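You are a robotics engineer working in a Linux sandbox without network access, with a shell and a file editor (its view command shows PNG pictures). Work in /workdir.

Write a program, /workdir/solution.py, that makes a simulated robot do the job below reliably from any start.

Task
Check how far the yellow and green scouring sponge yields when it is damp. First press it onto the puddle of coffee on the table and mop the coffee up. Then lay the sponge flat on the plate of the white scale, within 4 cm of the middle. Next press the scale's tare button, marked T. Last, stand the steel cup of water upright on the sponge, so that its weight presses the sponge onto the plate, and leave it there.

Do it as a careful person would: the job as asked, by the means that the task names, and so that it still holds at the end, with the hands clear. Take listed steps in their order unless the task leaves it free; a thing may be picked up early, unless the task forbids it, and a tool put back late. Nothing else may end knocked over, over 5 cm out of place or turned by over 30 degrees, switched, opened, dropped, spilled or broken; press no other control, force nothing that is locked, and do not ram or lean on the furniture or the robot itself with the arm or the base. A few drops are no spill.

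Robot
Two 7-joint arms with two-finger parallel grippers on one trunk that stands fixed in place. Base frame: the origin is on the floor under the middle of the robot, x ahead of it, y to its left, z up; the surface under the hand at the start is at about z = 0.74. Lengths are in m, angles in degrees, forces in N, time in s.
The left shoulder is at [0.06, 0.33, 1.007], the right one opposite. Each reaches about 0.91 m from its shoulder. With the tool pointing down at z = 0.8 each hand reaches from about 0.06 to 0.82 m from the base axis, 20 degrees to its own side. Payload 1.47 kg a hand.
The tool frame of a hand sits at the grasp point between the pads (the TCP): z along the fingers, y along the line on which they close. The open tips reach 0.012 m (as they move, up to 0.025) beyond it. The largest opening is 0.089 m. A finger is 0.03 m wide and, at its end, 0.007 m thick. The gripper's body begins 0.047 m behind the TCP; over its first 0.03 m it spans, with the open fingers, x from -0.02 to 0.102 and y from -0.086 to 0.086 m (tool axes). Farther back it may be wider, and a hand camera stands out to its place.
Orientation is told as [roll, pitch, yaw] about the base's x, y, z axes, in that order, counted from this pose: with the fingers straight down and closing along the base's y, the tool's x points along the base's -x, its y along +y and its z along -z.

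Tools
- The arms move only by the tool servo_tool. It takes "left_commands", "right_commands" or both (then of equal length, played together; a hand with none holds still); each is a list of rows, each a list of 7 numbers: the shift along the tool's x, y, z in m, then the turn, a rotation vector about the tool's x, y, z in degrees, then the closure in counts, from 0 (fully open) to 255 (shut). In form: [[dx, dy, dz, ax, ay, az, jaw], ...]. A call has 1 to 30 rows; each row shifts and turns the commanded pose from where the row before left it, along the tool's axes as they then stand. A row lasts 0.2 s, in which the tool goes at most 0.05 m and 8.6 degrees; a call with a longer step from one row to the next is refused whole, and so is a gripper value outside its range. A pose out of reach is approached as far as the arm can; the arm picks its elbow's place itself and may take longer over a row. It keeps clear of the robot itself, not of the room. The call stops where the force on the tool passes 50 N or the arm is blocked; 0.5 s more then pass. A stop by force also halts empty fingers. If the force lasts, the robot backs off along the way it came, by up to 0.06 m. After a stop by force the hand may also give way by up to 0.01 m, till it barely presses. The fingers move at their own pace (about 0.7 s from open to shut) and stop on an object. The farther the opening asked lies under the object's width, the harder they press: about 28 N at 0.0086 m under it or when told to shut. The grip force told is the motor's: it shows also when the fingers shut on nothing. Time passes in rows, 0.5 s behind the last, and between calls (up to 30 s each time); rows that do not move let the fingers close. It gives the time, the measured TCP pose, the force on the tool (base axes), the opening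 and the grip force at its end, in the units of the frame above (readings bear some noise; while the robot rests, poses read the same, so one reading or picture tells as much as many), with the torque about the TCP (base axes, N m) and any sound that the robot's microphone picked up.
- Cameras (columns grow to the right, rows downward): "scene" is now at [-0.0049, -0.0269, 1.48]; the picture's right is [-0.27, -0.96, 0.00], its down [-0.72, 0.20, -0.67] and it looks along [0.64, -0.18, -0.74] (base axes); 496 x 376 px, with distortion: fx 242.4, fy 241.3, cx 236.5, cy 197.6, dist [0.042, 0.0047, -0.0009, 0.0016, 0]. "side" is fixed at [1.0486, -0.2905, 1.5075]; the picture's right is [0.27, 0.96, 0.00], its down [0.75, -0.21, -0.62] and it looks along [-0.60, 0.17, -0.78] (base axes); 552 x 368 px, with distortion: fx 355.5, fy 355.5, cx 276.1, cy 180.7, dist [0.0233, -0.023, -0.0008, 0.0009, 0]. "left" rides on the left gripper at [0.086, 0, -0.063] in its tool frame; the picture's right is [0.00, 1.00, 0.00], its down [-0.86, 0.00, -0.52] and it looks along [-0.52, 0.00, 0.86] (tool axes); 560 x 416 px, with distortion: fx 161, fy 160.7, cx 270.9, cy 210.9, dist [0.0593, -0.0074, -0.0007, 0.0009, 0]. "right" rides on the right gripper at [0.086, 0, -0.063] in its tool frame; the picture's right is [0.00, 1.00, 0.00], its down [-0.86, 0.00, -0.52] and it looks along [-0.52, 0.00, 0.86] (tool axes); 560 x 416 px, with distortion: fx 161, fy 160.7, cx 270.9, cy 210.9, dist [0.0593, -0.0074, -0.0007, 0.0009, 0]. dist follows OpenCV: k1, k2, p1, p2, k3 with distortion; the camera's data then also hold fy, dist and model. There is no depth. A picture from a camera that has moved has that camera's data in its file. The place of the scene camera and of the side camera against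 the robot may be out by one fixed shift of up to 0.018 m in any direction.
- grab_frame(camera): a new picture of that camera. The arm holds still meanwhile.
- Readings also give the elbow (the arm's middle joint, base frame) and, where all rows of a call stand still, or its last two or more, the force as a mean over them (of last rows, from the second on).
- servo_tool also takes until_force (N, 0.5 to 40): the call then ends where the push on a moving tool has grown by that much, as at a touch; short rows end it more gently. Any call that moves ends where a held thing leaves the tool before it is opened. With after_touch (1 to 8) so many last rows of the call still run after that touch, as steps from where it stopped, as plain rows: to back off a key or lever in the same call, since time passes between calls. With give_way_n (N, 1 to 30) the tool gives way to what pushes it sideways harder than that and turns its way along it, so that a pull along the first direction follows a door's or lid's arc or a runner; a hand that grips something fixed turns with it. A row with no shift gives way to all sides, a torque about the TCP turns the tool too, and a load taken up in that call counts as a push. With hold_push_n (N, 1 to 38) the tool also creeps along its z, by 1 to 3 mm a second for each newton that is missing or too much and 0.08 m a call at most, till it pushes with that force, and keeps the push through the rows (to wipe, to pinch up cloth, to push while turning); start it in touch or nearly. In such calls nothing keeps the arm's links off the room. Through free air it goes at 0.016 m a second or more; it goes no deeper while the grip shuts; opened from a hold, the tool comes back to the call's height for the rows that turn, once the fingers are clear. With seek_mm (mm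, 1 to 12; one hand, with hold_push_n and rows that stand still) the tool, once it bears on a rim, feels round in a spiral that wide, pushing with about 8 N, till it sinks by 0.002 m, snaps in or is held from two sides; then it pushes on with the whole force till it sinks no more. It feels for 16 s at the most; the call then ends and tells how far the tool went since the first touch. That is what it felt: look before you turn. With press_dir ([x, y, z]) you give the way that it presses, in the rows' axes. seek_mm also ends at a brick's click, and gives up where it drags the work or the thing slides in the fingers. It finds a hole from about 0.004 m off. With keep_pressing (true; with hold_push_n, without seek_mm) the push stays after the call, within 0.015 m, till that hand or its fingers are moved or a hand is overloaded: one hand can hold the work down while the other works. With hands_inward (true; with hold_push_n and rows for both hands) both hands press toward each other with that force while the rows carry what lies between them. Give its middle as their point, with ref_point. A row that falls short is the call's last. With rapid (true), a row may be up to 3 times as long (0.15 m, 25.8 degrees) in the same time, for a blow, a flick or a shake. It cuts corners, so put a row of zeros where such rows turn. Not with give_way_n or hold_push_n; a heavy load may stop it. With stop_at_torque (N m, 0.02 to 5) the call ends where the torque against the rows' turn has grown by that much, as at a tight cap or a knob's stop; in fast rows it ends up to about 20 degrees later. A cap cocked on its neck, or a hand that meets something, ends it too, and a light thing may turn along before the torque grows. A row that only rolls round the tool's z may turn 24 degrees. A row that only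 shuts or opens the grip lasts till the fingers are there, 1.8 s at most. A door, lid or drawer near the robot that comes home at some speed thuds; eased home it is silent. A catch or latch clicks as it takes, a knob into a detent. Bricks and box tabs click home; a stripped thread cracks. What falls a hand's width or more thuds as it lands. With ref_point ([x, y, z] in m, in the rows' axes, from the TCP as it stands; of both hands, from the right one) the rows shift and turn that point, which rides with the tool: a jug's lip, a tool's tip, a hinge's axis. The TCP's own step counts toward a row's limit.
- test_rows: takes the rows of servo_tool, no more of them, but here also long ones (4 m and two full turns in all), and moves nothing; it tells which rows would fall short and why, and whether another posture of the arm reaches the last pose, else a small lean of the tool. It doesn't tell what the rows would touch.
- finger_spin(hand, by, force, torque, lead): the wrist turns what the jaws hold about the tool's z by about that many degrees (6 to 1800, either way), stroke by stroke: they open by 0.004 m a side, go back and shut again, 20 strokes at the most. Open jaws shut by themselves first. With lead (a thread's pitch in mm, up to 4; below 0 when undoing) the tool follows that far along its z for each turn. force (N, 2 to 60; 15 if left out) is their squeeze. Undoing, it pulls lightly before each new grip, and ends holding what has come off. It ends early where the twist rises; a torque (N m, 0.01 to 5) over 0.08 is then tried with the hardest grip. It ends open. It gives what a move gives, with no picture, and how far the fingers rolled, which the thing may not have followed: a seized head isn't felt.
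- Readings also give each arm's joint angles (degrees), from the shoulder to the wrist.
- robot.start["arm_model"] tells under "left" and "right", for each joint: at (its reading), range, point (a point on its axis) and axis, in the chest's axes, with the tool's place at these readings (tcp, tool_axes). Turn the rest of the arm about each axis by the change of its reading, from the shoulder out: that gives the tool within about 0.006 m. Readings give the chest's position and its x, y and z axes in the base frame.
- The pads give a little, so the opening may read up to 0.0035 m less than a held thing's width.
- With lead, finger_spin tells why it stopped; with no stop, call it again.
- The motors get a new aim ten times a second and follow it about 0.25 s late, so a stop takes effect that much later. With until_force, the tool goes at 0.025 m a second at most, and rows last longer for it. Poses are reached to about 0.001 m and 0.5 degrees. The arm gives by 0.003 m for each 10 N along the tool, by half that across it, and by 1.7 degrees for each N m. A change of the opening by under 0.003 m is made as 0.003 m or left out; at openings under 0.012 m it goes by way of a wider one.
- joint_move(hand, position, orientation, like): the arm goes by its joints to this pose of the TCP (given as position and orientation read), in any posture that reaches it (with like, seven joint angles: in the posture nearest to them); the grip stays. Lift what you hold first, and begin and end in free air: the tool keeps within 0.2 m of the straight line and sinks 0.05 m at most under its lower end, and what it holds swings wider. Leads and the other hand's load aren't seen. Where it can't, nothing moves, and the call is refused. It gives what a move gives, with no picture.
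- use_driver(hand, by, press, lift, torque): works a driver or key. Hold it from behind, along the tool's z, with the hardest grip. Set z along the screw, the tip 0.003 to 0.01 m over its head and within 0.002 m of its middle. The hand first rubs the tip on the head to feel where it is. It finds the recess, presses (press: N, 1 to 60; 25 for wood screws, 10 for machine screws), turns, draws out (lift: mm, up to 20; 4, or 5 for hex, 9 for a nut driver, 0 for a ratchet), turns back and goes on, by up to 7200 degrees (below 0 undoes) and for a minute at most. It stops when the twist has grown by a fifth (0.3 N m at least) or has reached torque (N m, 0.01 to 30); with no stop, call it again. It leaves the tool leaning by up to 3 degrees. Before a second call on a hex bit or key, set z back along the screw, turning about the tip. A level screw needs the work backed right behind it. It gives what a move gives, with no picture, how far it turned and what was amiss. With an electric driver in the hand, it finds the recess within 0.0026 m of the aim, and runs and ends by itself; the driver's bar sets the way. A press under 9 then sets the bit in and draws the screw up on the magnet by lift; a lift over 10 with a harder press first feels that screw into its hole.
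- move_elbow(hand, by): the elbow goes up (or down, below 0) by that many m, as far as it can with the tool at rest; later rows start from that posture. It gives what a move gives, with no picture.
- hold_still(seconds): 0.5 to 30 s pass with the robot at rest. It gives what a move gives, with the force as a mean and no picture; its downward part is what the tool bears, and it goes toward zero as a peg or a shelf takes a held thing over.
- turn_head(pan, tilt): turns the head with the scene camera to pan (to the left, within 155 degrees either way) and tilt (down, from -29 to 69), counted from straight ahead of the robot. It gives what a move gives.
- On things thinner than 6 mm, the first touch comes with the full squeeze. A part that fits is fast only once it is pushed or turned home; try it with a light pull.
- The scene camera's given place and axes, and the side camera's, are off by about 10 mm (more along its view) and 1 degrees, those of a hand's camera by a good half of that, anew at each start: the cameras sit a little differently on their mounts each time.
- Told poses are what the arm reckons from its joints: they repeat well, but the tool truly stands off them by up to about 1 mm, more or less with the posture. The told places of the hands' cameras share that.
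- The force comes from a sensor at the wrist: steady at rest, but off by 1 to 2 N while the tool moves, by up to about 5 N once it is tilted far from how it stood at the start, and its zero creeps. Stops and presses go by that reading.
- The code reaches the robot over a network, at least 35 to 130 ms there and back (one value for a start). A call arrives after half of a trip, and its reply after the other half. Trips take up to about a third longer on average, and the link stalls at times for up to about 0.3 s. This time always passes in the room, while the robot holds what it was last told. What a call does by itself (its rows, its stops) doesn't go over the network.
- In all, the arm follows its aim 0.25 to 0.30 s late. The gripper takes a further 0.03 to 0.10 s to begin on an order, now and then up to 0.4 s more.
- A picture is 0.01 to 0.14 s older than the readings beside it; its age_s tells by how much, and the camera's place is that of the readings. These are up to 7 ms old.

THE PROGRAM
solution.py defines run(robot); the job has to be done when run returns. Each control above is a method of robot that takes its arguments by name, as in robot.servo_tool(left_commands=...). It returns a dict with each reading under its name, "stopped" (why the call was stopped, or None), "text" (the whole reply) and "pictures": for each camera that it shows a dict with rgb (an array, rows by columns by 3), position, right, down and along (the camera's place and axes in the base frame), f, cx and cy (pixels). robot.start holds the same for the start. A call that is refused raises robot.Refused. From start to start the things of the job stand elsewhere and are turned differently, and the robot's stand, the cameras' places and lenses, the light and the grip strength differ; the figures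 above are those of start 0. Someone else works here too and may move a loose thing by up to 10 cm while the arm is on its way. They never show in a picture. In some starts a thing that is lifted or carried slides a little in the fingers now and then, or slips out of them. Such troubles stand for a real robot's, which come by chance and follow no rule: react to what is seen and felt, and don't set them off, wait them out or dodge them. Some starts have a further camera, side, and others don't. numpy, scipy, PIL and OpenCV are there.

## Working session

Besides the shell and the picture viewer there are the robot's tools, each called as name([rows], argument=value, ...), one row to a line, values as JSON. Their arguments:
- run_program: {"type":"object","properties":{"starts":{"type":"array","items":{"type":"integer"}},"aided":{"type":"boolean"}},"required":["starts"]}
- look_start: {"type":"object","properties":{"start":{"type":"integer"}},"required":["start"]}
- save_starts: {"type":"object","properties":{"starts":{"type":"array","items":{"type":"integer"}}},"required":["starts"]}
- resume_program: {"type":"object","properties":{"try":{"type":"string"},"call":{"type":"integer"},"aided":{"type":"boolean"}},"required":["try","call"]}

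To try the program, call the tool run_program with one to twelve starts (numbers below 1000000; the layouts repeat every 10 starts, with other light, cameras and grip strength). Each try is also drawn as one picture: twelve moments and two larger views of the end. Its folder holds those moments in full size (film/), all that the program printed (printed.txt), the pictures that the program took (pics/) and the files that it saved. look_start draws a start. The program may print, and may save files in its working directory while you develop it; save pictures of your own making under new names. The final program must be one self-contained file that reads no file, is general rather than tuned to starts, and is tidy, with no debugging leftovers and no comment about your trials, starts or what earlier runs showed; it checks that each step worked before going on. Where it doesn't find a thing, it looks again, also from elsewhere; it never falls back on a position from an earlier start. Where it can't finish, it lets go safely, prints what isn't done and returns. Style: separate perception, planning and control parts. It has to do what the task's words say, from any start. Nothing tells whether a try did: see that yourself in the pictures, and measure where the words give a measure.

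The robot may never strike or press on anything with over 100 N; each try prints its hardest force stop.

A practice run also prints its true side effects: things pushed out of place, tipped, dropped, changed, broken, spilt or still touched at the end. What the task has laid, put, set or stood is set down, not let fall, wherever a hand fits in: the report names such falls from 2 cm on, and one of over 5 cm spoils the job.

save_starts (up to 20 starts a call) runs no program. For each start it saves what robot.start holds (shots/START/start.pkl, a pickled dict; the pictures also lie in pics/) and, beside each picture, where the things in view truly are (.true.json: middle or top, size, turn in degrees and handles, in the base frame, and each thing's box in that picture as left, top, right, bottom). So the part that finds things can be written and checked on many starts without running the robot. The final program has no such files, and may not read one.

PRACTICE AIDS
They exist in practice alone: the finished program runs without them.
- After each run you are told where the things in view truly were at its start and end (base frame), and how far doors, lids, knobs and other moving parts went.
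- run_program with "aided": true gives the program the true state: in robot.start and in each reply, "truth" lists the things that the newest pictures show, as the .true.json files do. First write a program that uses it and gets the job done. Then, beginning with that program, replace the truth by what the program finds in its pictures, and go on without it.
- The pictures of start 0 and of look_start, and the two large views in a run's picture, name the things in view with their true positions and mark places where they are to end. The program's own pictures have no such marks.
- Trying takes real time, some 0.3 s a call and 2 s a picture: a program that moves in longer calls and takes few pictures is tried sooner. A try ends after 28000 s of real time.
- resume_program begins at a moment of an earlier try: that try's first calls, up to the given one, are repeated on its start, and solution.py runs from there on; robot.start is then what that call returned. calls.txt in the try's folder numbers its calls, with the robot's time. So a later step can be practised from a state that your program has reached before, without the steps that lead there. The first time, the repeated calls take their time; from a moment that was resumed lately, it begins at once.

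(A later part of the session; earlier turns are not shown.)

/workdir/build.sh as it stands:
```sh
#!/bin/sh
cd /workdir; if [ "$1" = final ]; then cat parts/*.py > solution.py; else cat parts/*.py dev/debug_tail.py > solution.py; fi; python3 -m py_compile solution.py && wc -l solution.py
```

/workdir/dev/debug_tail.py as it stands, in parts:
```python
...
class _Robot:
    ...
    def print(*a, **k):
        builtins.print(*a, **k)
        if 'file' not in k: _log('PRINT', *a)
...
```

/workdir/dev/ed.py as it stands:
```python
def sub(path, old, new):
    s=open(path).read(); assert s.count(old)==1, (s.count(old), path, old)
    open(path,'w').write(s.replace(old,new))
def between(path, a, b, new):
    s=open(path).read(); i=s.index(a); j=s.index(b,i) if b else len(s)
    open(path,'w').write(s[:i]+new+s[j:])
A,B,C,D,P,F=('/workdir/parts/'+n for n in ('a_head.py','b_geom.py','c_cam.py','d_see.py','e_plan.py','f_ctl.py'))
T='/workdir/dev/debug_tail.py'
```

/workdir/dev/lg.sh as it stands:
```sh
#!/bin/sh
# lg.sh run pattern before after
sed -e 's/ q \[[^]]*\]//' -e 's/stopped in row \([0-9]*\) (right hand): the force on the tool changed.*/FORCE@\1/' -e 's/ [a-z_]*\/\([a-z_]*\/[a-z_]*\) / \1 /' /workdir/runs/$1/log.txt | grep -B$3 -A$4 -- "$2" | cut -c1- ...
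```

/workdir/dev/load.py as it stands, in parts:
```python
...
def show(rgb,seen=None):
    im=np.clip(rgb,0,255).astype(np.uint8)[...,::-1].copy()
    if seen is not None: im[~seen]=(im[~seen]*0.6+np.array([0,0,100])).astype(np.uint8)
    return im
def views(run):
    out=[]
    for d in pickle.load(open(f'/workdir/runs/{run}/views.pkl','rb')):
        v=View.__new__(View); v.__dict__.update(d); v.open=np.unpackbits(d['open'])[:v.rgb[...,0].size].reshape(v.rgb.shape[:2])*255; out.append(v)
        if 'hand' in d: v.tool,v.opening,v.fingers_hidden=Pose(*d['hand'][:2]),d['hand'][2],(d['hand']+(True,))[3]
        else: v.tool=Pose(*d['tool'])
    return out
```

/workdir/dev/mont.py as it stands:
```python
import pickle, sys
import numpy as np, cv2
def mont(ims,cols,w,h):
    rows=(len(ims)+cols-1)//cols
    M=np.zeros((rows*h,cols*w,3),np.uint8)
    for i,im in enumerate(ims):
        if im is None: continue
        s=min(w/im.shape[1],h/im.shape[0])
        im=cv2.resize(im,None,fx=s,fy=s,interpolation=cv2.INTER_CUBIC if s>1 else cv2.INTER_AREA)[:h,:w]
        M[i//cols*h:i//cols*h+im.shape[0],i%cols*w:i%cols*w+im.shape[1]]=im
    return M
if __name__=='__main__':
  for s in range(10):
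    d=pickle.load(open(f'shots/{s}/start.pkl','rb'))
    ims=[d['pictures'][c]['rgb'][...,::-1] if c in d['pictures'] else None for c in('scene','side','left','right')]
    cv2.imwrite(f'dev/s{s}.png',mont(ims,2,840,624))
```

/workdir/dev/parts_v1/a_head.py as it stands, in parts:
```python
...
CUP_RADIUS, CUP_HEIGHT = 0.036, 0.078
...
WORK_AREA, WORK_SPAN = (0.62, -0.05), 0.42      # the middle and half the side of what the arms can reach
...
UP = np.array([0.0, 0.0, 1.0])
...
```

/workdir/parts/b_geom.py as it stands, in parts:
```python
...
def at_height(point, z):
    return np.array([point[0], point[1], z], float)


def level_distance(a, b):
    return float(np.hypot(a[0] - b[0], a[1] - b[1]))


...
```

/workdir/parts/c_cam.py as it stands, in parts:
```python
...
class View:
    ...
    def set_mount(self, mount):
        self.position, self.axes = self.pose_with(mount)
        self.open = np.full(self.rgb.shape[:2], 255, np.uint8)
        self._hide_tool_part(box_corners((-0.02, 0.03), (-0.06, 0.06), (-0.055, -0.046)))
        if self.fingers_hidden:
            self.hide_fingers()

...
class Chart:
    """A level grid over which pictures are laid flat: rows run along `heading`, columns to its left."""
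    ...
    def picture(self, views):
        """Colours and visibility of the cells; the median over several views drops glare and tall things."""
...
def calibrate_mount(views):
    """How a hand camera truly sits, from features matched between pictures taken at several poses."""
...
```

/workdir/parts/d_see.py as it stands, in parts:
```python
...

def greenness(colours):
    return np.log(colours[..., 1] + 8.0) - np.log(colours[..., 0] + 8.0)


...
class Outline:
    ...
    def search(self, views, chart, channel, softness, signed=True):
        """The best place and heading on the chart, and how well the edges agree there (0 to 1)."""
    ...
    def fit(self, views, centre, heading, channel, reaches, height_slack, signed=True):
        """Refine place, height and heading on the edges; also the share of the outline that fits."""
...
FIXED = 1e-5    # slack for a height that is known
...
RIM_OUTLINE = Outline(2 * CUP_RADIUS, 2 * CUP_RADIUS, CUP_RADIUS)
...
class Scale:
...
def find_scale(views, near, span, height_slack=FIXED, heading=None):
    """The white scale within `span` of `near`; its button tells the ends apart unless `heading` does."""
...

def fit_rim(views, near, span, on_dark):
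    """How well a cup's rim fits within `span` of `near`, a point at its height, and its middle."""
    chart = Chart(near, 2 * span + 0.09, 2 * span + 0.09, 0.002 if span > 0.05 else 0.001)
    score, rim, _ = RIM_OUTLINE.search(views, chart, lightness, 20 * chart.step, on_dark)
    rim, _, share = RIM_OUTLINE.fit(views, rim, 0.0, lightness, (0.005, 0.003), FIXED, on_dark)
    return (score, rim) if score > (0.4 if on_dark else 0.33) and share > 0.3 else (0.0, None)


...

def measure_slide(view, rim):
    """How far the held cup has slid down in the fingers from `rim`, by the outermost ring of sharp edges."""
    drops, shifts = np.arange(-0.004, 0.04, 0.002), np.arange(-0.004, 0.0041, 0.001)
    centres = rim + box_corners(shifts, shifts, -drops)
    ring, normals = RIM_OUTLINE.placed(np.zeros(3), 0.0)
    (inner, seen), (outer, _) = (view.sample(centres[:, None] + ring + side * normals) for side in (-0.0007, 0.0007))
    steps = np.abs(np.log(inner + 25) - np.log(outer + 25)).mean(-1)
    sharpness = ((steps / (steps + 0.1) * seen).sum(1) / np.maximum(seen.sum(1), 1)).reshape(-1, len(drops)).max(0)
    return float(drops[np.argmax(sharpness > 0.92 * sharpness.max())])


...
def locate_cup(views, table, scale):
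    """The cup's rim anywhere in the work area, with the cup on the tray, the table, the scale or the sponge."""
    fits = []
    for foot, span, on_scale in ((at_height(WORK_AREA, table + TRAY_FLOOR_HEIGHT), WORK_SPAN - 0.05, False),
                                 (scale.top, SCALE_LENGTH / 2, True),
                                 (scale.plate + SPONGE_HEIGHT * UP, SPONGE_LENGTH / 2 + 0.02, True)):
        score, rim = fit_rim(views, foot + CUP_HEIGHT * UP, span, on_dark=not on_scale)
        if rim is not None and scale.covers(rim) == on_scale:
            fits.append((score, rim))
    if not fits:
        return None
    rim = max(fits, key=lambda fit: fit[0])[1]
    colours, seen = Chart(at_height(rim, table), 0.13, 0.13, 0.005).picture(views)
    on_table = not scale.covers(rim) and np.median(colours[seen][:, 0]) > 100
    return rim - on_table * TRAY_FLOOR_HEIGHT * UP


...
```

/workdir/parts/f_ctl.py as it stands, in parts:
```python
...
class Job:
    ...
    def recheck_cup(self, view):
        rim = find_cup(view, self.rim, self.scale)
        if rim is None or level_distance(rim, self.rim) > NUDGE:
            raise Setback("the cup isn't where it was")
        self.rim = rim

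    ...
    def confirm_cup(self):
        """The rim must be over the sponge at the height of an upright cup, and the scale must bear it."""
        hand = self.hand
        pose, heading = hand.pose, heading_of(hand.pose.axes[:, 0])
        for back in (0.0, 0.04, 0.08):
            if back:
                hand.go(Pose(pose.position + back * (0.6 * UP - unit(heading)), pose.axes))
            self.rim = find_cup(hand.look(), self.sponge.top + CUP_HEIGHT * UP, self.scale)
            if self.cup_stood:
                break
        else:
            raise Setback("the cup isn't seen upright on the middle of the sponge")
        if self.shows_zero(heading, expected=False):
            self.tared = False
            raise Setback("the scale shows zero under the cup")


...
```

```bash
cd /workdir && dev/lg.sh 011_start2 "take_cup/go" 3 22 200 | head -34; dev/lg.sh 011_start2 "=== survey" 0 30 200 | grep -v servo | head -22;  dev/lg.sh 011_start6 "measure_slide" 3 1 200 | head -24; grep -n "look_round/look" runs/011_start2/log.txt | cut -d' ' -f3 | tr '\n' ' '; echo;  grep -n "look_round/look" runs/011_start6/log.txt | cut -d' ' -f3 | tr '\n' ' '
```

```text
     find_cup -> [0.8014, -0.3026, 0.826]
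64 servo take_cup/set_opening r t 116.0 p [0.8022, -0.3032, 0.8041] o [-0.7, 35.0, 134.7] F [-0.4, -0.3, 0.4] w 0.0748 g 0.1 
65 servo take_cup/set_opening r t 117.0 p [0.8023, -0.3029, 0.8042] o [-0.8, 35.0, 134.6] F [0.0, 0.0, 0.4] w 0.0728 g 27.4 
66 servo take_cup/go r t 119.7 p [0.8042, -0.3038, 0.8811] o [0.1, 35.0, 135.2] F [-0.7, -0.3, -1.4] w 0.0728 g 26.2 
67 look 17 look_past_cup/look sponge=[0.8, -0.091, 0.774] steel cup=[0.802, -0.301, 0.864]
     measure_slide -> -0.002
68 servo carry_cup/go r t 124.3 p [0.7857, -0.0883, 0.8803] o [0.5, 34.8, 167.8] F [0.1, 0.0, -1.8] w 0.0728 g 26.2 
69 look 18 look_past_cup/look sponge=[0.8, -0.091, 0.774] steel cup=[0.783, -0.087, 0.864]
     measure_slide -> -0.002
     sponge_in_place -> True
70 servo carry_cup/go r t 126.3 p [0.8047, -0.0925, 0.8826] o [-0.2, 35.1, 168.0] F [0.2, 0.0, -1.6] w 0.0728 g 26.8 
71 hold_ touch_down/upward_force r t 127.4 p [0.8047, -0.0928, 0.8824] o [-0.2, 35.0, 168.0] F [-0.1, -0.1, -1.8] w 0.0728 g 26.3 
72 servo set_cup_down/touch_down r t 132.3 p [0.8033, -0.0917, 0.8456] o [-0.3, 35.1, 167.4] F [0.2, -0.2, 0.3] w 0.0728 g 25.8 FORCE@22
73 hold_ touch_down/upward_force r t 133.5 p [0.8034, -0.0917, 0.8458] o [-0.3, 35.1, 167.4] F [0.1, -0.1, -0.1] w 0.0728 g 26.3 
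74 servo let_go/set_opening r t 134.6 p [0.8034, -0.0918, 0.8448] o [-0.3, 35.1, 167.4] F [0.1, -0.1, 0.3] w 0.0772 g 0.1 
75 servo let_go/set_opening r t 135.8 p [0.8035, -0.0918, 0.8456] o [-0.3, 35.1, 167.4] F [-0.1, 0.0, 0.1] w 0.0887 g 0.1 
76 servo set_cup_down/go r t 138.1 p [0.8049, -0.0931, 0.906] o [0.3, 34.8, 168.3] F [0.0, 0.1, 0.1] w 0.0887 g 0.2 
77 look 19 confirm_cup/look sponge=[0.8, -0.091, 0.774] steel cup=[0.801, -0.091, 0.829]
     fit_rim -> 0.754 [0.8018, -0.0932, 0.868]
     find_cup -> [0.8018, -0.0932, 0.868]
78 look 20 shows_zero/look sponge=[0.8, -0.091, 0.774] steel cup=[0.801, -0.091, 0.829]
     count_digits -> 3
79 servo back_off/rise_to r t 139.7 p [0.8046, -0.0933, 0.9591] o [0.1, 34.8, 168.1] F [0.1, 0.1, -0.4] w 0.0887 g 0.1 
80 joint stand_clear/swing r t 142.5 p [0.489, -0.0412, 1.1176] o [0.0, 29.0, -145.9] F [0.7, 0.3, -0.4] w 0.0887 g 0.0 
PRINT All done.
=== survey with cup on sponge
--
     find_cup -> [0.8012, -0.093, 0.868]
98 servo take_cup/set_opening r t 173.1 p [0.8031, -0.092, 0.8471] o [0.0, 35.2, -164.6] F [0.6, 0.3, -0.1] w 0.0748 g 0.1 
99 servo take_cup/set_opening r t 174.1 p [0.8031, -0.0917, 0.8469] o [-0.1, 35.2, -164.7] F [0.5, 0.8, -0.2] w 0.0724 g 26.4 
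100 servo take_cup/go r t 175.8 p [0.8034, -0.0924, 0.8816] o [0.0, 35.0, -165.1] F [0.6, 0.2, -1.9] w 0.0724 g 26.4 
101 look 29 look_past_cup/look sponge=[0.8, -0.091, 0.774] steel cup=[0.801, -0.092, 0.864]
     measure_slide -> -0.004
102 servo carry_cup/go r t 181.0 p [0.5761, 0.0332, 0.8818] o [0.4, 34.7, -159.7] F [0.4, 0.0, -2.5] w 0.0724 g 26.7 
=== survey with cup on sponge
81 joint look_round/swing r t 143.3 p [0.4889, -0.0411, 1.1176] o [0.1, 29.0, -145.8] F [0.6, 0.3, -0.4] w 0.0887 g 0.2 
83 look 21 look_round/look sponge=[0.8, -0.091, 0.774] steel cup=[0.801, -0.091, 0.829]
85 look 22 look_round/look sponge=[0.8, -0.091, 0.774] steel cup=[0.801, -0.091, 0.829]
87 look 23 look_round/look sponge=[0.8, -0.091, 0.774] steel cup=[0.801, -0.091, 0.829]
89 look 24 look_round/look sponge=[0.8, -0.091, 0.774] steel cup=[0.801, -0.091, 0.829]
91 look 25 look_round/look sponge=[0.8, -0.091, 0.774] steel cup=[0.801, -0.091, 0.829]
     calibrate_mount -> [-0.0038, 0.0119, -0.0033, -0.0101, 0.0006, -0.0029]
     find_scale -> [0.7791, -0.0897, 0.7583] -0.0
     fit_rim -> 0.000 None
     fit_rim -> 0.000 None
     fit_rim -> 0.458 [0.8015, -0.0917, 0.868]
     locate_cup -> [0.8015, -0.0917, 0.868]
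     find_sponge -> None
     find_sponge -> None
   stood True [0.8015, -0.0917, 0.868] [0.8018, -0.092, 0.79] 18.0
=== to table
     way (35, [15, 20], [22.0, 41.0, -5.0, 71.0, 2.0, 33.0, 2.0])
92 joint swing/swing r t 164.1 p [0.8035, -0.0909, 0.9764] o [-0.1, 34.7, -165.1] F [0.5, 0.4, 0.1] w 0.0887 g 0.0 
     calibrate_mount -> [-0.0037, 0.0119, -0.0032, -0.0101, 0.0005, -0.0029]
93 look 26 grasp_by_sight/look sponge=[0.8, -0.091, 0.774] steel cup=[0.801, -0.091, 0.829]
     fit_rim -> 0.706 [0.8002, -0.0894, 0.868]
65 servo take_cup/set_opening r t 110.9 p [0.8539, -0.3009, 0.8084] o [0.5, 42.9, 135.3] F [-0.6, 1.6, -1.0] w 0.0733 g 27.1 
66 servo take_cup/go r t 113.5 p [0.854, -0.3027, 0.8842] o [-0.1, 43.1, 135.0] F [-0.8, 1.0, -3.1] w 0.0723 g 28.0 
67 look 17 look_past_cup/look sponge=[0.85, -0.089, 0.774] steel cup=[0.851, -0.3, 0.843]
     measure_slide -> 0.018
PRINT Setback: the cup slid in the fingers and is taken afresh
--
93 servo take_cup/set_opening r t 152.8 p [0.8547, -0.3018, 0.8076] o [-0.7, 42.8, 134.4] F [-0.9, 1.0, -1.1] w 0.072 g 27.9 
94 servo take_cup/go r t 155.3 p [0.8551, -0.3014, 0.8859] o [0.0, 43.0, 134.9] F [-0.9, 1.1, -3.1] w 0.072 g 27.8 
95 look 26 look_past_cup/look sponge=[0.85, -0.089, 0.774] steel cup=[0.851, -0.299, 0.865]
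     measure_slide -> -0.004
96 servo carry_cup/go r t 159.8 p [0.8329, -0.0857, 0.8835] o [0.3, 42.9, 167.0] F [0.1, 0.7, -3.1] w 0.072 g 27.5 
97 look 27 look_past_cup/look sponge=[0.85, -0.089, 0.774] steel cup=[0.828, -0.086, 0.863]
     measure_slide -> -0.002
     sponge_in_place -> True
--
128 servo take_cup/set_opening r t 206.7 p [0.8527, -0.0915, 0.851] o [0.6, 43.3, -164.6] F [0.7, 0.6, -0.6] w 0.071 g 27.9 
129 servo take_cup/go r t 208.3 p [0.8519, -0.0917, 0.8869] o [-0.3, 43.0, -165.2] F [0.9, 0.5, -2.7] w 0.071 g 28.2 
130 look 38 look_past_cup/look sponge=[0.85, -0.089, 0.774] steel cup=[0.847, -0.092, 0.864]
     measure_slide -> -0.004
131 servo carry_cup/go r t 213.4 p [0.6282, 0.0336, 0.8861] o [0.0, 42.7, -160.4] F [1.0, 0.2, -2.6] w 0.071 g 28.2 
0 1 2 3 4 21 22 23 24 25 30 31 32 33 34 35 36 37 38 39 40 41 42 43 44 45 46 47 48 49 
0 1 2 3 4 18 19 20 21 22 30 31 32 33 34 39 40 41 42 43 44 45 46 47 48 49 50 51 52 53 54 55 56 57 58 
```

```bash
cd /workdir/dev && cat > t13.py <<'E'
from load import *
sets=[('011_start2',a,(0.575,0.034,0.818)) for a in (30,35,40,45)]+[('011_start6',a,(0.621,0.033,0.818)) for a in (39,44,49,54)]+[('011_start2',0,(0.8,-0.3,0.826)),('011_start6',0,(0.85,-0.3,0.826)),('010_start8',0,(0.8,-0.3,0.826)),('010_start8',18,(0.714,-0.127,0.837)),('010_start8',23,(0.714,-0.127,0.837)),('011_start2',21,(0.801,-0.091,0.868)),('011_start6',30,(0.85,-0.09,0.868))]
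def steel(c): return np.log(c[...,2]+8.)-np.log(c[...,0]+8.)
if __name__=='__main__':
  ims=[]
  for run,a,t in sets:
    V=views(run)[a:a+5]; t=np.array(t); out=[]
    for ch,soft,signed in ((lightness,0.04,True),(lightness,0.04,False),(steel,0.03,True)):
        sc,r,_=RIM_OUTLINE.search(V,Chart(at_height(WORK_AREA,t[2]),0.83,0.83,0.002),ch,soft,signed)
        s2,r2,_=RIM_OUTLINE.search(V,Chart(t,0.1,0.1,0.002),ch,soft,signed)
        r3,_,sh=RIM_OUTLINE.fit(V,r2,0,ch,(0.005,0.003),FIXED,signed)
        out.append(f'best {sc:.2f} d={level_distance(r,t):.3f} true {s2:.2f}/{sh:.2f} {((r3-t)[:2]*1000).round()}')
    print(run[4:],a,*out,sep=' | ')
    if a in (30,39,40):
        for v in V: ims.append(show(*Chart(t,0.14,0.14,0.0005).picture([v])))
  cv2.imwrite('v.png',mont(ims,5,240,240))
E
python3 t13.py
```

```text
start2 | 30 | best 0.32 d=0.212 true 0.19/0.38 [ 1. -2.] | best 0.45 d=0.005 true 0.45/0.42 [-1. -2.] | best 0.83 d=0.001 true 0.83/0.42 [-0. -2.]
start2 | 35 | best 0.32 d=0.351 true 0.22/0.42 [ 1. -2.] | best 0.49 d=0.002 true 0.49/0.52 [-0.  1.] | best 0.83 d=0.001 true 0.83/0.56 [ 0. -2.]
start2 | 40 | best 0.33 d=0.341 true 0.14/0.37 [-3.  2.] | best 0.49 d=0.002 true 0.50/0.61 [-1. -3.] | best 0.78 d=0.001 true 0.78/0.47 [ 2. -1.]
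start2 | 45 | best 0.34 d=0.499 true 0.19/0.43 [ 1. -0.] | best 0.47 d=0.004 true 0.47/0.59 [-1. -3.] | best 0.80 d=0.001 true 0.80/0.51 [ 1. -1.]
start6 | 39 | best 0.33 d=0.211 true 0.29/0.33 [3. 2.] | best 0.43 d=0.004 true 0.45/0.45 [3. 3.] | best 0.83 d=0.003 true 0.83/0.41 [4. 0.]
start6 | 44 | best 0.33 d=0.351 true 0.29/0.45 [ 3. -1.] | best 0.38 d=0.004 true 0.40/0.50 [3. 0.] | best 0.83 d=0.003 true 0.83/0.54 [4. 1.]
start6 | 49 | best 0.31 d=0.331 true 0.19/0.24 [ 4. -2.] | best 0.46 d=0.001 true 0.46/0.53 [-1. -2.] | best 0.78 d=0.001 true 0.78/0.51 [2. 2.]
start6 | 54 | best 0.29 d=0.342 true 0.26/0.47 [ 2. -0.] | best 0.43 d=0.001 true 0.44/0.61 [ 0. -2.] | best 0.80 d=0.001 true 0.80/0.62 [ 1. -1.]
start2 | 0 | best 0.78 d=0.000 true 0.78/0.46 [0. 1.] | best 0.61 d=0.000 true 0.61/0.46 [1. 1.] | best 0.65 d=0.002 true 0.65/0.45 [2. 1.]
start6 | 0 | best 0.74 d=0.003 true 0.74/0.38 [-1.  2.] | best 0.55 d=0.003 true 0.55/0.38 [-1.  2.] | best 0.63 d=0.004 true 0.63/0.42 [ 3. -2.]
start8 | 0 | best 0.68 d=0.000 true 0.68/0.36 [2. 2.] | best 0.55 d=0.000 true 0.55/0.38 [2. 2.] | best 0.60 d=0.003 true 0.60/0.31 [ 1. -4.]
start8 | 18 | best 0.30 d=0.214 true 0.25/0.16 [-5. 19.] | best 0.44 d=0.004 true 0.45/0.47 [ 5. -0.] | best 0.33 d=0.009 true 0.33/0.14 [-7. -2.]
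start8 | 23 | best 0.32 d=0.389 true 0.14/0.16 [-45.  50.] | best 0.42 d=0.004 true 0.42/0.45 [5. 1.] | best 0.33 d=0.004 true 0.33/0.25 [ 4. -4.]
start2 | 21 | best 0.32 d=0.558 true 0.16/0.19 [-49.  52.] | best 0.46 d=0.001 true 0.47/0.62 [-0. -2.] | best 0.59 d=0.001 true 0.57/0.64 [ 0. -1.]
start6 | 30 | best 0.29 d=0.361 true 0.14/0.18 [-31.  15.] | best 0.38 d=0.006 true 0.38/0.39 [ 5. -3.] | best 0.57 d=0.004 true 0.57/0.38 [ 6. -3.]
```

View /workdir/dev/v.png

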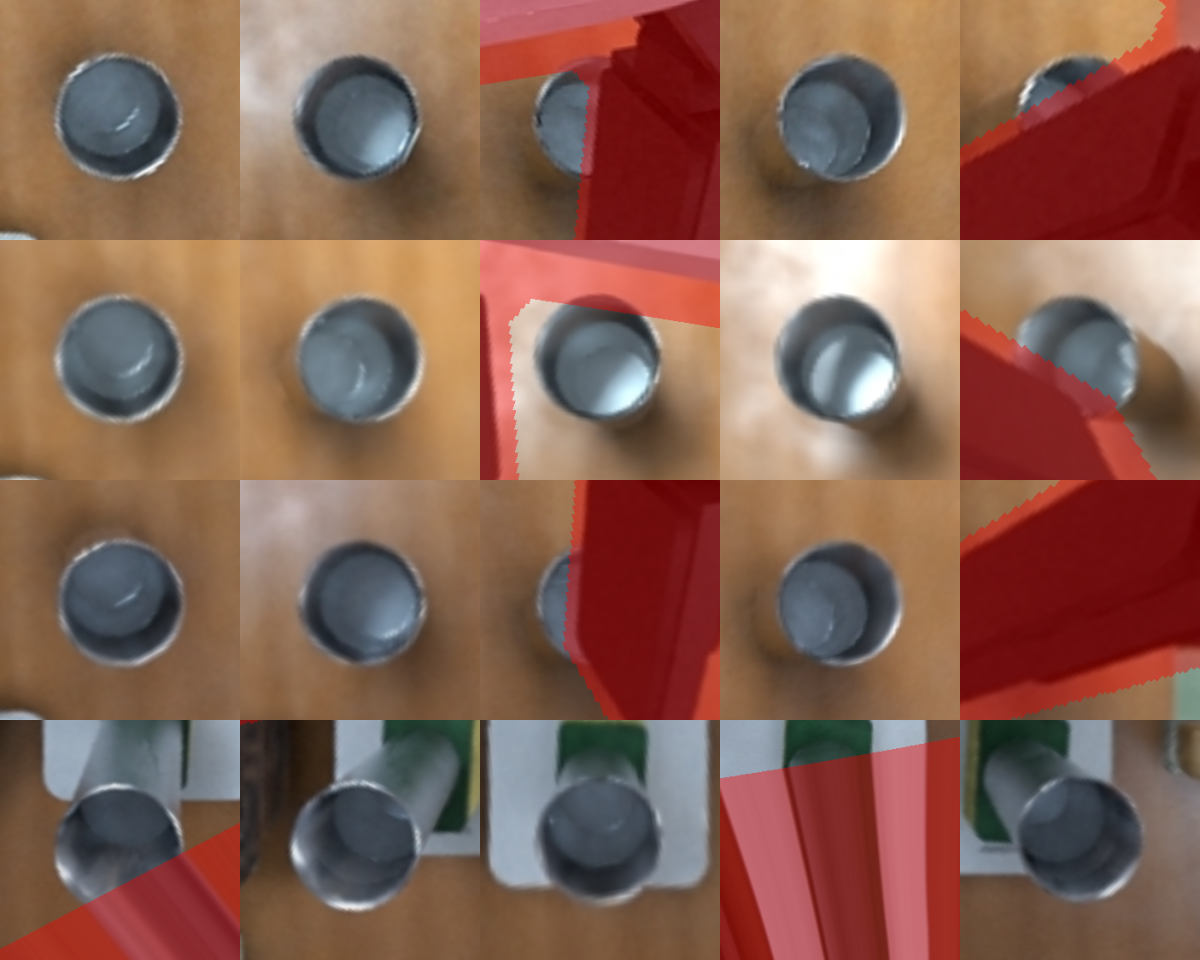

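```bash
cd /workdir/dev && python3 - <<'E'
from ed import *
between(D,'def fit_rim(','def measure_slide(','''def fit_rim(views, near, span):
    """How well a cup's rim fits within `span` of `near`, a point at its height, and its middle.

    It is lighter than the tray and bluer than the table; on the white scale its edge may go either way.
    """
    chart = Chart(near, 2 * span + 0.09, 2 * span + 0.09, 0.002 if span > 0.05 else 0.001)
    trials = [(*RIM_OUTLINE.search(views, chart, channel, softness * chart.step, signed)[:2], channel, signed)
              for channel, softness, signed in ((lightness, 20, True), (blueness, 15, True), (lightness, 20, False))]
    score, rim, channel, signed = max(trials, key=lambda trial: trial[0])
    rim, _, share = RIM_OUTLINE.fit(views, rim, 0.0, channel, (0.005, 0.003), FIXED, signed)
    return (score, rim) if score > 0.38 and share > 0.27 else (0.0, None)


def find_cup(view, near):
    """The middle of the steel cup's rim, close to `near`."""
    return fit_rim([view], near, 0.03)[1]


''')
sub(D,'score, rim = fit_rim(views, foot + CUP_HEIGHT * UP, span, on_dark=not on_scale)','score, rim = fit_rim(views, foot + CUP_HEIGHT * UP, span)')
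sub(D,'''def greenness(''','''def blueness(colours):
    return np.log(colours[..., 2] + 8.0) - np.log(colours[..., 0] + 8.0)


def greenness(''')
sub(F,'find_cup(view, self.rim, self.scale)','find_cup(view, self.rim)')
sub(F,'self.sponge.top + CUP_HEIGHT * UP, self.scale)','self.sponge.top + CUP_HEIGHT * UP)')
E
cat > t14.py <<'E'
from load import *
from t13 import sets
for run,a,t in sets+[('010_start8',28,(0.714,-0.127,0.837)),('010_start8',33,(0.714,-0.127,0.837)),('010_start7',18,(0.842,-0.321,0.826)),('009_start5',0,(0.8,-0.35,0.826)),('009_start1',0,(0.8,-0.3,0.826))]:
    V=views(run)[a:a+5]; t0=time.time()
    sc=find_scale(V,at_height(WORK_AREA,0.758),WORK_SPAN-0.1,0.02); 
    if sc is None: print(run,a,'no scale'); continue
    sc=Scale(at_height(sc.top,0.758),sc.heading)
    r=locate_cup(V,0.74,sc); colours, seen = Chart(at_height(t, 0.74), 0.13, 0.13, 0.005).picture(V)
    print(run,a,None if r is None else ((r-t)*1000).round(),round(time.time()-t0,1),np.median(colours[seen][:,0]))
for p in sorted(glob.glob('../runs/009_*')+glob.glob('../runs/010_*')):
    run=p.split('/')[-1]; V=views(run); s=int(run.split('start')[1])%10; off=np.array([0.05*(s in(6,7)),-0.05*(s==5),0]); rim=np.array([0.8,-0.3,0.826])+off
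    m=calibrate_mount(V[:14]); out=[]
    for i in (14,15,16):
        V[i].set_mount(m); sc,r=fit_rim([V[i]],rim,0.03); out.append(f'{sc:.2f}'+str(((r-rim)[:2]*1000).round(1)) if r is not None else 'None')
    print(run,*out)
E
python3 t14.py
```

```text
011_start2 30 [ 2. -3. -0.] 1.1 125.0
011_start2 35 [ 0. -0. -0.] 1.0 117.0
011_start2 40 [ 0.  1. -0.] 1.0 151.0
011_start2 45 [-1.  0. -0.] 1.0 155.0
011_start6 39 [ 3. -3. -0.] 1.0 118.0
011_start6 44 [ 2. -4. -0.] 1.0 115.0
011_start6 49 [ 2. -1. -0.] 1.1 151.0
011_start6 54 [-1.  3. -0.] 1.0 151.0
011_start2 0 [0. 1. 0.] 1.0 44.0
011_start6 0 [-1.  2.  0.] 1.0 39.0
010_start8 0 [ 2.  2. -0.] 1.0 48.0
010_start8 18 [ 6. -0. -1.] 1.1 106.0
010_start8 23 [ 5.  1. -1.] 1.1 123.0
011_start2 21 [ 0. -1.  0.] 1.0 125.0
011_start6 30 [ 6. -3.  0.] 1.1 132.0
010_start8 28 [ 5.  0. -1.] 1.0 122.0
010_start8 33 [ 2. -2. -1.] 1.0 129.0
010_start7 18 [-1.  2.  0.] 1.0 50.0
009_start5 0 [-1. -0.  0.] 1.0 45.0
009_start1 0 [-2.  2.  0.] 1.0 49.0
009_start1 0.79[1.1 0.5] 0.89[-0.2 -1.2] 0.93[ 0.  -1.7]
009_start5 0.92[-2.7  3.2] 0.72[-2.2 -0.2] 0.78[-1.9  0.7]
009_start7 0.74[-0.4  1.1] 0.76[-0.1  1.1] 0.87[0.5 0.3]
010_start2 0.73[1.  0.2] 0.75[ 0.5 -0.7] 0.83[ 1.2 -2.2]
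010_start3 0.70[0.9 2.5] 0.76[0.1 2. ] 0.87[-0.4 -0.7]
010_start4 0.76[0.9 1. ] 0.84[0.5 0.4] 0.90[ 0.8 -0.3]
010_start6 0.71[2.8 1.6] 0.77[1.4 1.2] 0.71[ 1.6 -0.3]
010_start7 0.74[0.  0.2] 0.77[0.4 0.5] 0.91[ 0.8 -0.4]
010_start8 0.82[1.1 0.3] 0.91[ 0.4 -2. ] 0.93[ 0.2 -2.5]
010_start9 0.80[ 0.1 -0.4] 0.88[-0.3  0. ] 0.92[-0.2 -0.8]
```

```bash
cd /workdir && sed -i 's/np.median(colours\[seen\]\[:, 0\]) > 100/np.median(colours[seen][:, 0]) > 80/' parts/d_see.py && ./build.sh
```

```text
1443 solution.py
```

run_program(starts=[20,21,22,23,24,25,26,27,28,29])

```text
start 20: the program ran to its end; ended at 138 s after 80 calls; force stops 0; side effects: none; picture: runs/012_start20/film.png
truly, at the start (base frame, m): sponge middle [0.443, -0.099, 0.756]; packing scale pan top [0.798, -0.09, 0.758], turned -90.0 degrees; packing scale tare button middle [0.694, -0.145, 0.759], slid to -0.0 (shut 0.0, open 0.002); steel cup middle [0.8, -0.3, 0.787], turned -90.0 degrees; white kettle lid middle [0.603, -0.371, 0.963], turned to -0.0 degrees (shut 0.0, open 82.0); white kettle middle [0.577, -0.361, 0.862], turned 160.0 degrees; white kettle switch middle [0.588, -0.262, 0.786], turned to 0.0 degrees (shut 0.0, open 14.0); kettle base middle [0.607, -0.371, 0.759], turned 160.0 degrees; wicker tray middle [0.67, -0.365, 0.767], turned -90.0 degrees; kettle base cord middle [0.698, -0.499, 0.824]; polishing pad middle [0.79, 0.08, 0.757], turned -90.0 degrees; packing scale middle [0.78, -0.09, 0.749], turned -90.0 degrees; kettle base plug middle [0.75, -0.538, 0.93], turned 180.0 degrees
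truly, at the end (base frame, m): sponge middle [0.799, -0.092, 0.774]; packing scale pan top [0.798, -0.09, 0.758], turned -90.0 degrees; packing scale tare button middle [0.694, -0.145, 0.759], slid to -0.0 (shut 0.0, open 0.002); steel cup middle [0.796, -0.093, 0.829], turned -61.0 degrees; white kettle lid middle [0.603, -0.371, 0.963], turned to -0.0 degrees (shut 0.0, open 82.0); white kettle switch middle [0.588, -0.262, 0.786], turned to 0.0 degrees (shut 0.0, open 14.0); white kettle middle [0.577, -0.361, 0.862], turned 160.0 degrees
truly, parts that move: packing scale tare button slides from 0 (shut) to 2 (open) mm: -0 at the start, -0 to 1.5 on the way, -0 at the end; white kettle lid turns from 0 (shut) to 82 (open) degrees: -0 at the start, -0 to -0 on the way, -0 at the end; white kettle switch turns from 0 (shut) to 14 (open) degrees: 0 at the start, 0 to 0 on the way, 0 at the end
All done.

start 21: the program ran to its end; ended at 138 s after 80 calls; force stops 0; side effects: none; picture: runs/012_start21/film.png
truly, at the start (base frame, m): sponge middle [0.6, -0.117, 0.756]; packing scale pan top [0.798, -0.09, 0.758], turned -90.0 degrees; packing scale tare button middle [0.694, -0.145, 0.759], slid to -0.0 (shut 0.0, open 0.002); steel cup middle [0.8, -0.3, 0.787], turned -90.0 degrees; white kettle lid middle [0.603, -0.37, 0.963], turned to -0.0 degrees (shut 0.0, open 82.0); white kettle middle [0.577, -0.36, 0.862], turned 160.0 degrees; white kettle switch middle [0.588, -0.261, 0.786], turned to 0.0 degrees (shut 0.0, open 14.0); kettle base middle [0.607, -0.371, 0.759], turned 160.0 degrees; wicker tray middle [0.67, -0.365, 0.767], turned -90.0 degrees; kettle base cord middle [0.698, -0.498, 0.824]; kettle base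 plug middle [0.75, -0.538, 0.93], turned -180.0 degrees; packing scale middle [0.78, -0.09, 0.749], turned -90.0 degrees
truly, at the end (base frame, m): sponge middle [0.8, -0.092, 0.774]; packing scale pan top [0.798, -0.09, 0.758], turned -90.0 degrees; packing scale tare button middle [0.694, -0.145, 0.759], slid to -0.0 (shut 0.0, open 0.002); steel cup middle [0.801, -0.09, 0.829], turned -42.0 degrees; white kettle lid middle [0.603, -0.37, 0.963], turned to -0.0 degrees (shut 0.0, open 82.0); white kettle switch middle [0.588, -0.261, 0.786], turned to 0.0 degrees (shut 0.0, open 14.0); white kettle middle [0.577, -0.36, 0.862], turned 160.0 degrees
truly, parts that move: packing scale tare button slides from 0 (shut) to 2 (open) mm: -0 at the start, -0 to 1.6 on the way, -0 at the end; white kettle lid turns from 0 (shut) to 82 (open) degrees: -0 at the start, -0 to -0 on the way, -0 at the end; white kettle switch turns from 0 (shut) to 14 (open) degrees: 0 at the start, 0 to 0 on the way, 0 at the end
All done.

start 22: the program ran to its end; ended at 136 s after 81 calls; force stops 0; side effects: none; picture: runs/012_start22/film.png
truly, at the start (base frame, m): sponge middle [0.429, -0.076, 0.756]; packing scale pan top [0.798, -0.09, 0.758], turned -90.0 degrees; packing scale tare button middle [0.694, -0.145, 0.759], slid to -0.0 (shut 0.0, open 0.002); steel cup middle [0.8, -0.3, 0.787], turned -90.0 degrees; white kettle lid middle [0.603, -0.371, 0.963], turned to -0.0 degrees (shut 0.0, open 82.0); white kettle middle [0.577, -0.361, 0.862], turned 160.0 degrees; white kettle switch middle [0.588, -0.262, 0.786], turned to 0.0 degrees (shut 0.0, open 14.0); kettle base middle [0.607, -0.371, 0.759], turned 160.0 degrees; polishing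 pad middle [0.79, 0.08, 0.757], turned -90.0 degrees; wicker tray middle [0.67, -0.365, 0.767], turned -90.0 degrees
truly, at the end (base frame, m): sponge middle [0.799, -0.091, 0.774]; packing scale pan top [0.798, -0.09, 0.758], turned -90.0 degrees; packing scale tare button middle [0.694, -0.145, 0.759], slid to -0.0 (shut 0.0, open 0.002); steel cup middle [0.802, -0.086, 0.829], turned -40.0 degrees; white kettle lid middle [0.603, -0.371, 0.963], turned to -0.0 degrees (shut 0.0, open 82.0); white kettle switch middle [0.588, -0.262, 0.786], turned to 0.0 degrees (shut 0.0, open 14.0); white kettle middle [0.577, -0.361, 0.862], turned 160.0 degrees
truly, parts that move: packing scale tare button slides from 0 (shut) to 2 (open) mm: -0 at the start, -0 to 1.4 on the way, -0 at the end; white kettle lid turns from 0 (shut) to 82 (open) degrees: -0 at the start, -0 to -0 on the way, -0 at the end; white kettle switch turns from 0 (shut) to 14 (open) degrees: 0 at the start, 0 to 0 on the way, 0 at the end
All done.

start 23: the program ran to its end; ended at 144 s after 80 calls; force stops 0; side effects: none; picture: runs/012_start23/film.png
truly, at the start (base frame, m): sponge middle [0.437, 0.005, 0.756]; packing scale pan top [0.798, -0.09, 0.758], turned -90.0 degrees; packing scale tare button middle [0.694, -0.145, 0.759], slid to -0.0 (shut 0.0, open 0.002); steel cup middle [0.8, -0.3, 0.787], turned -90.0 degrees; white kettle lid middle [0.603, -0.371, 0.963], turned to -0.0 degrees (shut 0.0, open 82.0); white kettle middle [0.577, -0.361, 0.862], turned 160.0 degrees; white kettle switch middle [0.588, -0.262, 0.786], turned to 0.0 degrees (shut 0.0, open 14.0); kettle base middle [0.607, -0.371, 0.759], turned 160.0 degrees; wicker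 tray middle [0.67, -0.365, 0.767], turned -90.0 degrees; kettle base cord middle [0.698, -0.499, 0.824]; kettle base plug middle [0.75, -0.538, 0.93], turned 180.0 degrees; polishing pad middle [0.79, 0.08, 0.757], turned -90.0 degrees
truly, at the end (base frame, m): sponge middle [0.794, -0.094, 0.774]; packing scale pan top [0.798, -0.09, 0.758], turned -90.0 degrees; packing scale tare button middle [0.694, -0.145, 0.759], slid to -0.0 (shut 0.0, open 0.002); steel cup middle [0.791, -0.094, 0.829], turned -57.0 degrees; white kettle lid middle [0.603, -0.371, 0.963], turned to -0.0 degrees (shut 0.0, open 82.0); white kettle switch middle [0.588, -0.262, 0.786], turned to 0.0 degrees (shut 0.0, open 14.0); white kettle middle [0.577, -0.361, 0.862], turned 160.0 degrees
truly, parts that move: packing scale tare button slides from 0 (shut) to 2 (open) mm: -0 at the start, -0 to 1.4 on the way, -0 at the end; white kettle lid turns from 0 (shut) to 82 (open) degrees: -0 at the start, -0 to -0 on the way, -0 at the end; white kettle switch turns from 0 (shut) to 14 (open) degrees: 0 at the start, 0 to 0 on the way, 0 at the end
All done.

start 24: the program ran to its end; ended at 132 s after 79 calls; force stops 0; side effects: none; picture: runs/012_start24/film.png
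truly, at the start (base frame, m): sponge middle [0.577, -0.147, 0.756]; packing scale pan top [0.798, -0.09, 0.758], turned -90.0 degrees; packing scale tare button middle [0.694, -0.145, 0.759], slid to -0.0 (shut 0.0, open 0.002); steel cup middle [0.8, -0.3, 0.787], turned -90.0 degrees; white kettle lid middle [0.603, -0.37, 0.963], turned to -0.0 degrees (shut 0.0, open 82.0); white kettle middle [0.577, -0.36, 0.862], turned 160.0 degrees; white kettle switch middle [0.588, -0.261, 0.786], turned to 0.0 degrees (shut 0.0, open 14.0); kettle base middle [0.607, -0.371, 0.759], turned 160.0 degrees; kettle base plug middle [0.75, -0.538, 0.93], turned -180.0 degrees; wicker tray middle [0.67, -0.365, 0.767], turned -90.0 degrees; kettle base cord middle [0.698, -0.498, 0.824]; packing scale middle [0.78, -0.09, 0.749], turned -90.0 degrees
truly, at the end (base frame, m): sponge middle [0.795, -0.09, 0.774]; packing scale pan top [0.798, -0.09, 0.758], turned -90.0 degrees; packing scale tare button middle [0.694, -0.145, 0.759], slid to -0.0 (shut 0.0, open 0.002); steel cup middle [0.798, -0.09, 0.829], turned -58.0 degrees; white kettle lid middle [0.603, -0.37, 0.963], turned to -0.0 degrees (shut 0.0, open 82.0); white kettle switch middle [0.588, -0.261, 0.786], turned to 0.0 degrees (shut 0.0, open 14.0); white kettle middle [0.577, -0.36, 0.862], turned 160.0 degrees
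truly, parts that move: packing scale tare button slides from 0 (shut) to 2 (open) mm: -0 at the start, -0 to 1.5 on the way, -0 at the end; white kettle lid turns from 0 (shut) to 82 (open) degrees: -0 at the start, -0 to -0 on the way, -0 at the end; white kettle switch turns from 0 (shut) to 14 (open) degrees: 0 at the start, 0 to 0 on the way, 0 at the end
All done.

start 25: the program ran to its end; ended at 136 s after 80 calls; force stops 0; side effects: none; picture: runs/012_start25/film.png
truly, at the start (base frame, m): sponge middle [0.538, -0.182, 0.756]; packing scale pan top [0.798, -0.14, 0.758], turned -90.0 degrees; packing scale tare button middle [0.694, -0.195, 0.759], slid to -0.0 (shut 0.0, open 0.002); steel cup middle [0.8, -0.35, 0.787], turned -90.0 degrees; white kettle lid middle [0.603, -0.421, 0.963], turned to -0.0 degrees (shut 0.0, open 82.0); white kettle middle [0.577, -0.411, 0.862], turned 160.0 degrees; white kettle switch middle [0.588, -0.312, 0.786], turned to 0.0 degrees (shut 0.0, open 14.0); kettle base middle [0.607, -0.421, 0.759], turned 160.0 degrees; wicker tray middle [0.67, -0.415, 0.767], turned -90.0 degrees; kettle base cord middle [0.698, -0.549, 0.824]; polishing pad middle [0.79, 0.03, 0.757], turned -90.0 degrees; kettle base plug middle [0.75, -0.588, 0.93], turned 180.0 degrees
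truly, at the end (base frame, m): sponge middle [0.801, -0.141, 0.774]; packing scale pan top [0.798, -0.14, 0.758], turned -90.0 degrees; packing scale tare button middle [0.694, -0.195, 0.759], slid to -0.0 (shut 0.0, open 0.002); steel cup middle [0.804, -0.146, 0.829], turned -62.0 degrees; white kettle lid middle [0.603, -0.421, 0.963], turned to -0.0 degrees (shut 0.0, open 82.0); white kettle switch middle [0.588, -0.312, 0.786], turned to 0.0 degrees (shut 0.0, open 14.0)
truly, parts that move: packing scale tare button slides from 0 (shut) to 2 (open) mm: -0 at the start, -0 to 1.5 on the way, -0 at the end; white kettle lid turns from 0 (shut) to 82 (open) degrees: -0 at the start, -0 to -0 on the way, -0 at the end; white kettle switch turns from 0 (shut) to 14 (open) degrees: 0 at the start, 0 to 0 on the way, 0 at the end
All done.

start 26: the program ran to its end; ended at 139 s after 80 calls; force stops 0; side effects: none; picture: runs/012_start26/film.png
truly, at the start (base frame, m): sponge middle [0.557, -0.128, 0.756]; packing scale pan top [0.848, -0.09, 0.758], turned -90.0 degrees; packing scale tare button middle [0.744, -0.145, 0.759], slid to -0.0 (shut 0.0, open 0.002); steel cup middle [0.85, -0.3, 0.787], turned -90.0 degrees; white kettle lid middle [0.653, -0.37, 0.963], turned to -0.0 degrees (shut 0.0, open 82.0); white kettle middle [0.627, -0.36, 0.862], turned 160.0 degrees; white kettle switch middle [0.638, -0.261, 0.786], turned to 0.0 degrees (shut 0.0, open 14.0); kettle base middle [0.657, -0.371, 0.759], turned 160.0 degrees; wicker tray middle [0.72, -0.365, 0.767], turned -90.0 degrees
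truly, at the end (base frame, m): sponge middle [0.845, -0.094, 0.774]; packing scale pan top [0.848, -0.09, 0.758], turned -90.0 degrees; packing scale tare button middle [0.744, -0.145, 0.759], slid to -0.0 (shut 0.0, open 0.002); steel cup middle [0.846, -0.099, 0.829], turned -39.0 degrees; white kettle lid middle [0.653, -0.37, 0.963], turned to -0.0 degrees (shut 0.0, open 82.0); white kettle switch middle [0.638, -0.261, 0.786], turned to 0.0 degrees (shut 0.0, open 14.0)
truly, parts that move: packing scale tare button slides from 0 (shut) to 2 (open) mm: -0 at the start, -0 to 2 on the way, -0 at the end; white kettle lid turns from 0 (shut) to 82 (open) degrees: -0 at the start, -0 to -0 on the way, -0 at the end; white kettle switch turns from 0 (shut) to 14 (open) degrees: 0 at the start, 0 to 0 on the way, 0 at the end
All done.

start 27: the program ran to its end; ended at 135 s after 79 calls; force stops 0; side effects: none; picture: runs/012_start27/film.png
truly, at the start (base frame, m): sponge middle [0.748, 0.098, 0.756]; packing scale pan top [0.848, -0.09, 0.758], turned -90.0 degrees; packing scale tare button middle [0.744, -0.145, 0.759], slid to -0.0 (shut 0.0, open 0.002); steel cup middle [0.85, -0.3, 0.787], turned -90.0 degrees; white kettle lid middle [0.653, -0.371, 0.963], turned to -0.0 degrees (shut 0.0, open 82.0); white kettle middle [0.627, -0.361, 0.862], turned 160.0 degrees; white kettle switch middle [0.638, -0.262, 0.786], turned to 0.0 degrees (shut 0.0, open 14.0); kettle base middle [0.657, -0.371, 0.759], turned 160.0 degrees; wicker tray middle [0.72, -0.365, 0.767], turned -90.0 degrees
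truly, at the end (base frame, m): sponge middle [0.849, -0.089, 0.774]; packing scale pan top [0.848, -0.09, 0.758], turned -90.0 degrees; packing scale tare button middle [0.744, -0.145, 0.759], slid to -0.0 (shut 0.0, open 0.002); steel cup middle [0.852, -0.088, 0.829], turned -59.0 degrees; white kettle lid middle [0.653, -0.371, 0.963], turned to -0.0 degrees (shut 0.0, open 82.0); white kettle switch middle [0.638, -0.262, 0.786], turned to 0.0 degrees (shut 0.0, open 14.0)
truly, parts that move: packing scale tare button slides from 0 (shut) to 2 (open) mm: -0 at the start, -0 to 1.4 on the way, -0 at the end; white kettle lid turns from 0 (shut) to 82 (open) degrees: -0 at the start, -0 to -0 on the way, -0 at the end; white kettle switch turns from 0 (shut) to 14 (open) degrees: 0 at the start, 0 to 0 on the way, 0 at the end
All done.

start 28: the program ran to its end; ended at 140 s after 79 calls; force stops 0; side effects: none; picture: runs/012_start28/film.png
truly, at the start (base frame, m): sponge middle [0.443, -0.077, 0.756]; packing scale pan top [0.798, -0.09, 0.758], turned -90.0 degrees; packing scale tare button middle [0.694, -0.145, 0.759], slid to -0.0 (shut 0.0, open 0.002); steel cup middle [0.8, -0.3, 0.787], turned -90.0 degrees; white kettle lid middle [0.603, -0.37, 0.963], turned to -0.0 degrees (shut 0.0, open 82.0); white kettle middle [0.577, -0.36, 0.862], turned 160.0 degrees; white kettle switch middle [0.588, -0.261, 0.786], turned to 0.0 degrees (shut 0.0, open 14.0); kettle base middle [0.607, -0.371, 0.759], turned 160.0 degrees; kettle base plug middle [0.75, -0.538, 0.93], turned -180.0 degrees; kettle base cord middle [0.698, -0.498, 0.824]; wicker tray middle [0.67, -0.365, 0.767], turned -90.0 degrees; polishing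 pad middle [0.79, 0.08, 0.757], turned -90.0 degrees
truly, at the end (base frame, m): sponge middle [0.798, -0.089, 0.774]; packing scale pan top [0.798, -0.09, 0.758], turned -90.0 degrees; packing scale tare button middle [0.694, -0.145, 0.759], slid to -0.0 (shut 0.0, open 0.002); steel cup middle [0.795, -0.088, 0.829], turned -57.0 degrees; white kettle lid middle [0.603, -0.37, 0.963], turned to -0.0 degrees (shut 0.0, open 82.0); white kettle switch middle [0.588, -0.261, 0.786], turned to 0.0 degrees (shut 0.0, open 14.0); white kettle middle [0.577, -0.36, 0.862], turned 160.0 degrees
truly, parts that move: packing scale tare button slides from 0 (shut) to 2 (open) mm: -0 at the start, -0 to 1.4 on the way, -0 at the end; white kettle lid turns from 0 (shut) to 82 (open) degrees: -0 at the start, -0 to -0 on the way, -0 at the end; white kettle switch turns from 0 (shut) to 14 (open) degrees: 0 at the start, 0 to 0 on the way, 0 at the end
All done.

start 29: the program ran to its end; ended at 138 s after 80 calls; force stops 0; side effects: none; picture: runs/012_start29/film.png
truly, at the start (base frame, m): sponge middle [0.429, 0.018, 0.756]; packing scale pan top [0.798, -0.09, 0.758], turned -90.0 degrees; packing scale tare button middle [0.694, -0.145, 0.759], slid to -0.0 (shut 0.0, open 0.002); steel cup middle [0.8, -0.3, 0.787], turned -90.0 degrees; white kettle lid middle [0.603, -0.37, 0.963], turned to -0.0 degrees (shut 0.0, open 82.0); white kettle middle [0.577, -0.36, 0.862], turned 160.0 degrees; white kettle switch middle [0.588, -0.261, 0.786], turned to 0.0 degrees (shut 0.0, open 14.0); kettle base middle [0.607, -0.371, 0.759], turned 160.0 degrees; wicker tray middle [0.67, -0.365, 0.767], turned -90.0 degrees; polishing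 pad middle [0.79, 0.08, 0.757], turned -90.0 degrees
truly, at the end (base frame, m): sponge middle [0.8, -0.091, 0.774]; packing scale pan top [0.798, -0.09, 0.758], turned -90.0 degrees; packing scale tare button middle [0.694, -0.145, 0.759], slid to -0.0 (shut 0.0, open 0.002); steel cup middle [0.802, -0.089, 0.829], turned -42.0 degrees; white kettle lid middle [0.603, -0.37, 0.963], turned to -0.0 degrees (shut 0.0, open 82.0); white kettle switch middle [0.588, -0.261, 0.786], turned to 0.0 degrees (shut 0.0, open 14.0); white kettle middle [0.577, -0.36, 0.862], turned 160.0 degrees
truly, parts that move: packing scale tare button slides from 0 (shut) to 2 (open) mm: -0 at the start, -0 to 1.5 on the way, -0 at the end; white kettle lid turns from 0 (shut) to 82 (open) degrees: -0 at the start, -0 to -0 on the way, -0 at the end; white kettle switch turns from 0 (shut) to 14 (open) degrees: 0 at the start, 0 to 0 on the way, 0 at the end
All done.
```

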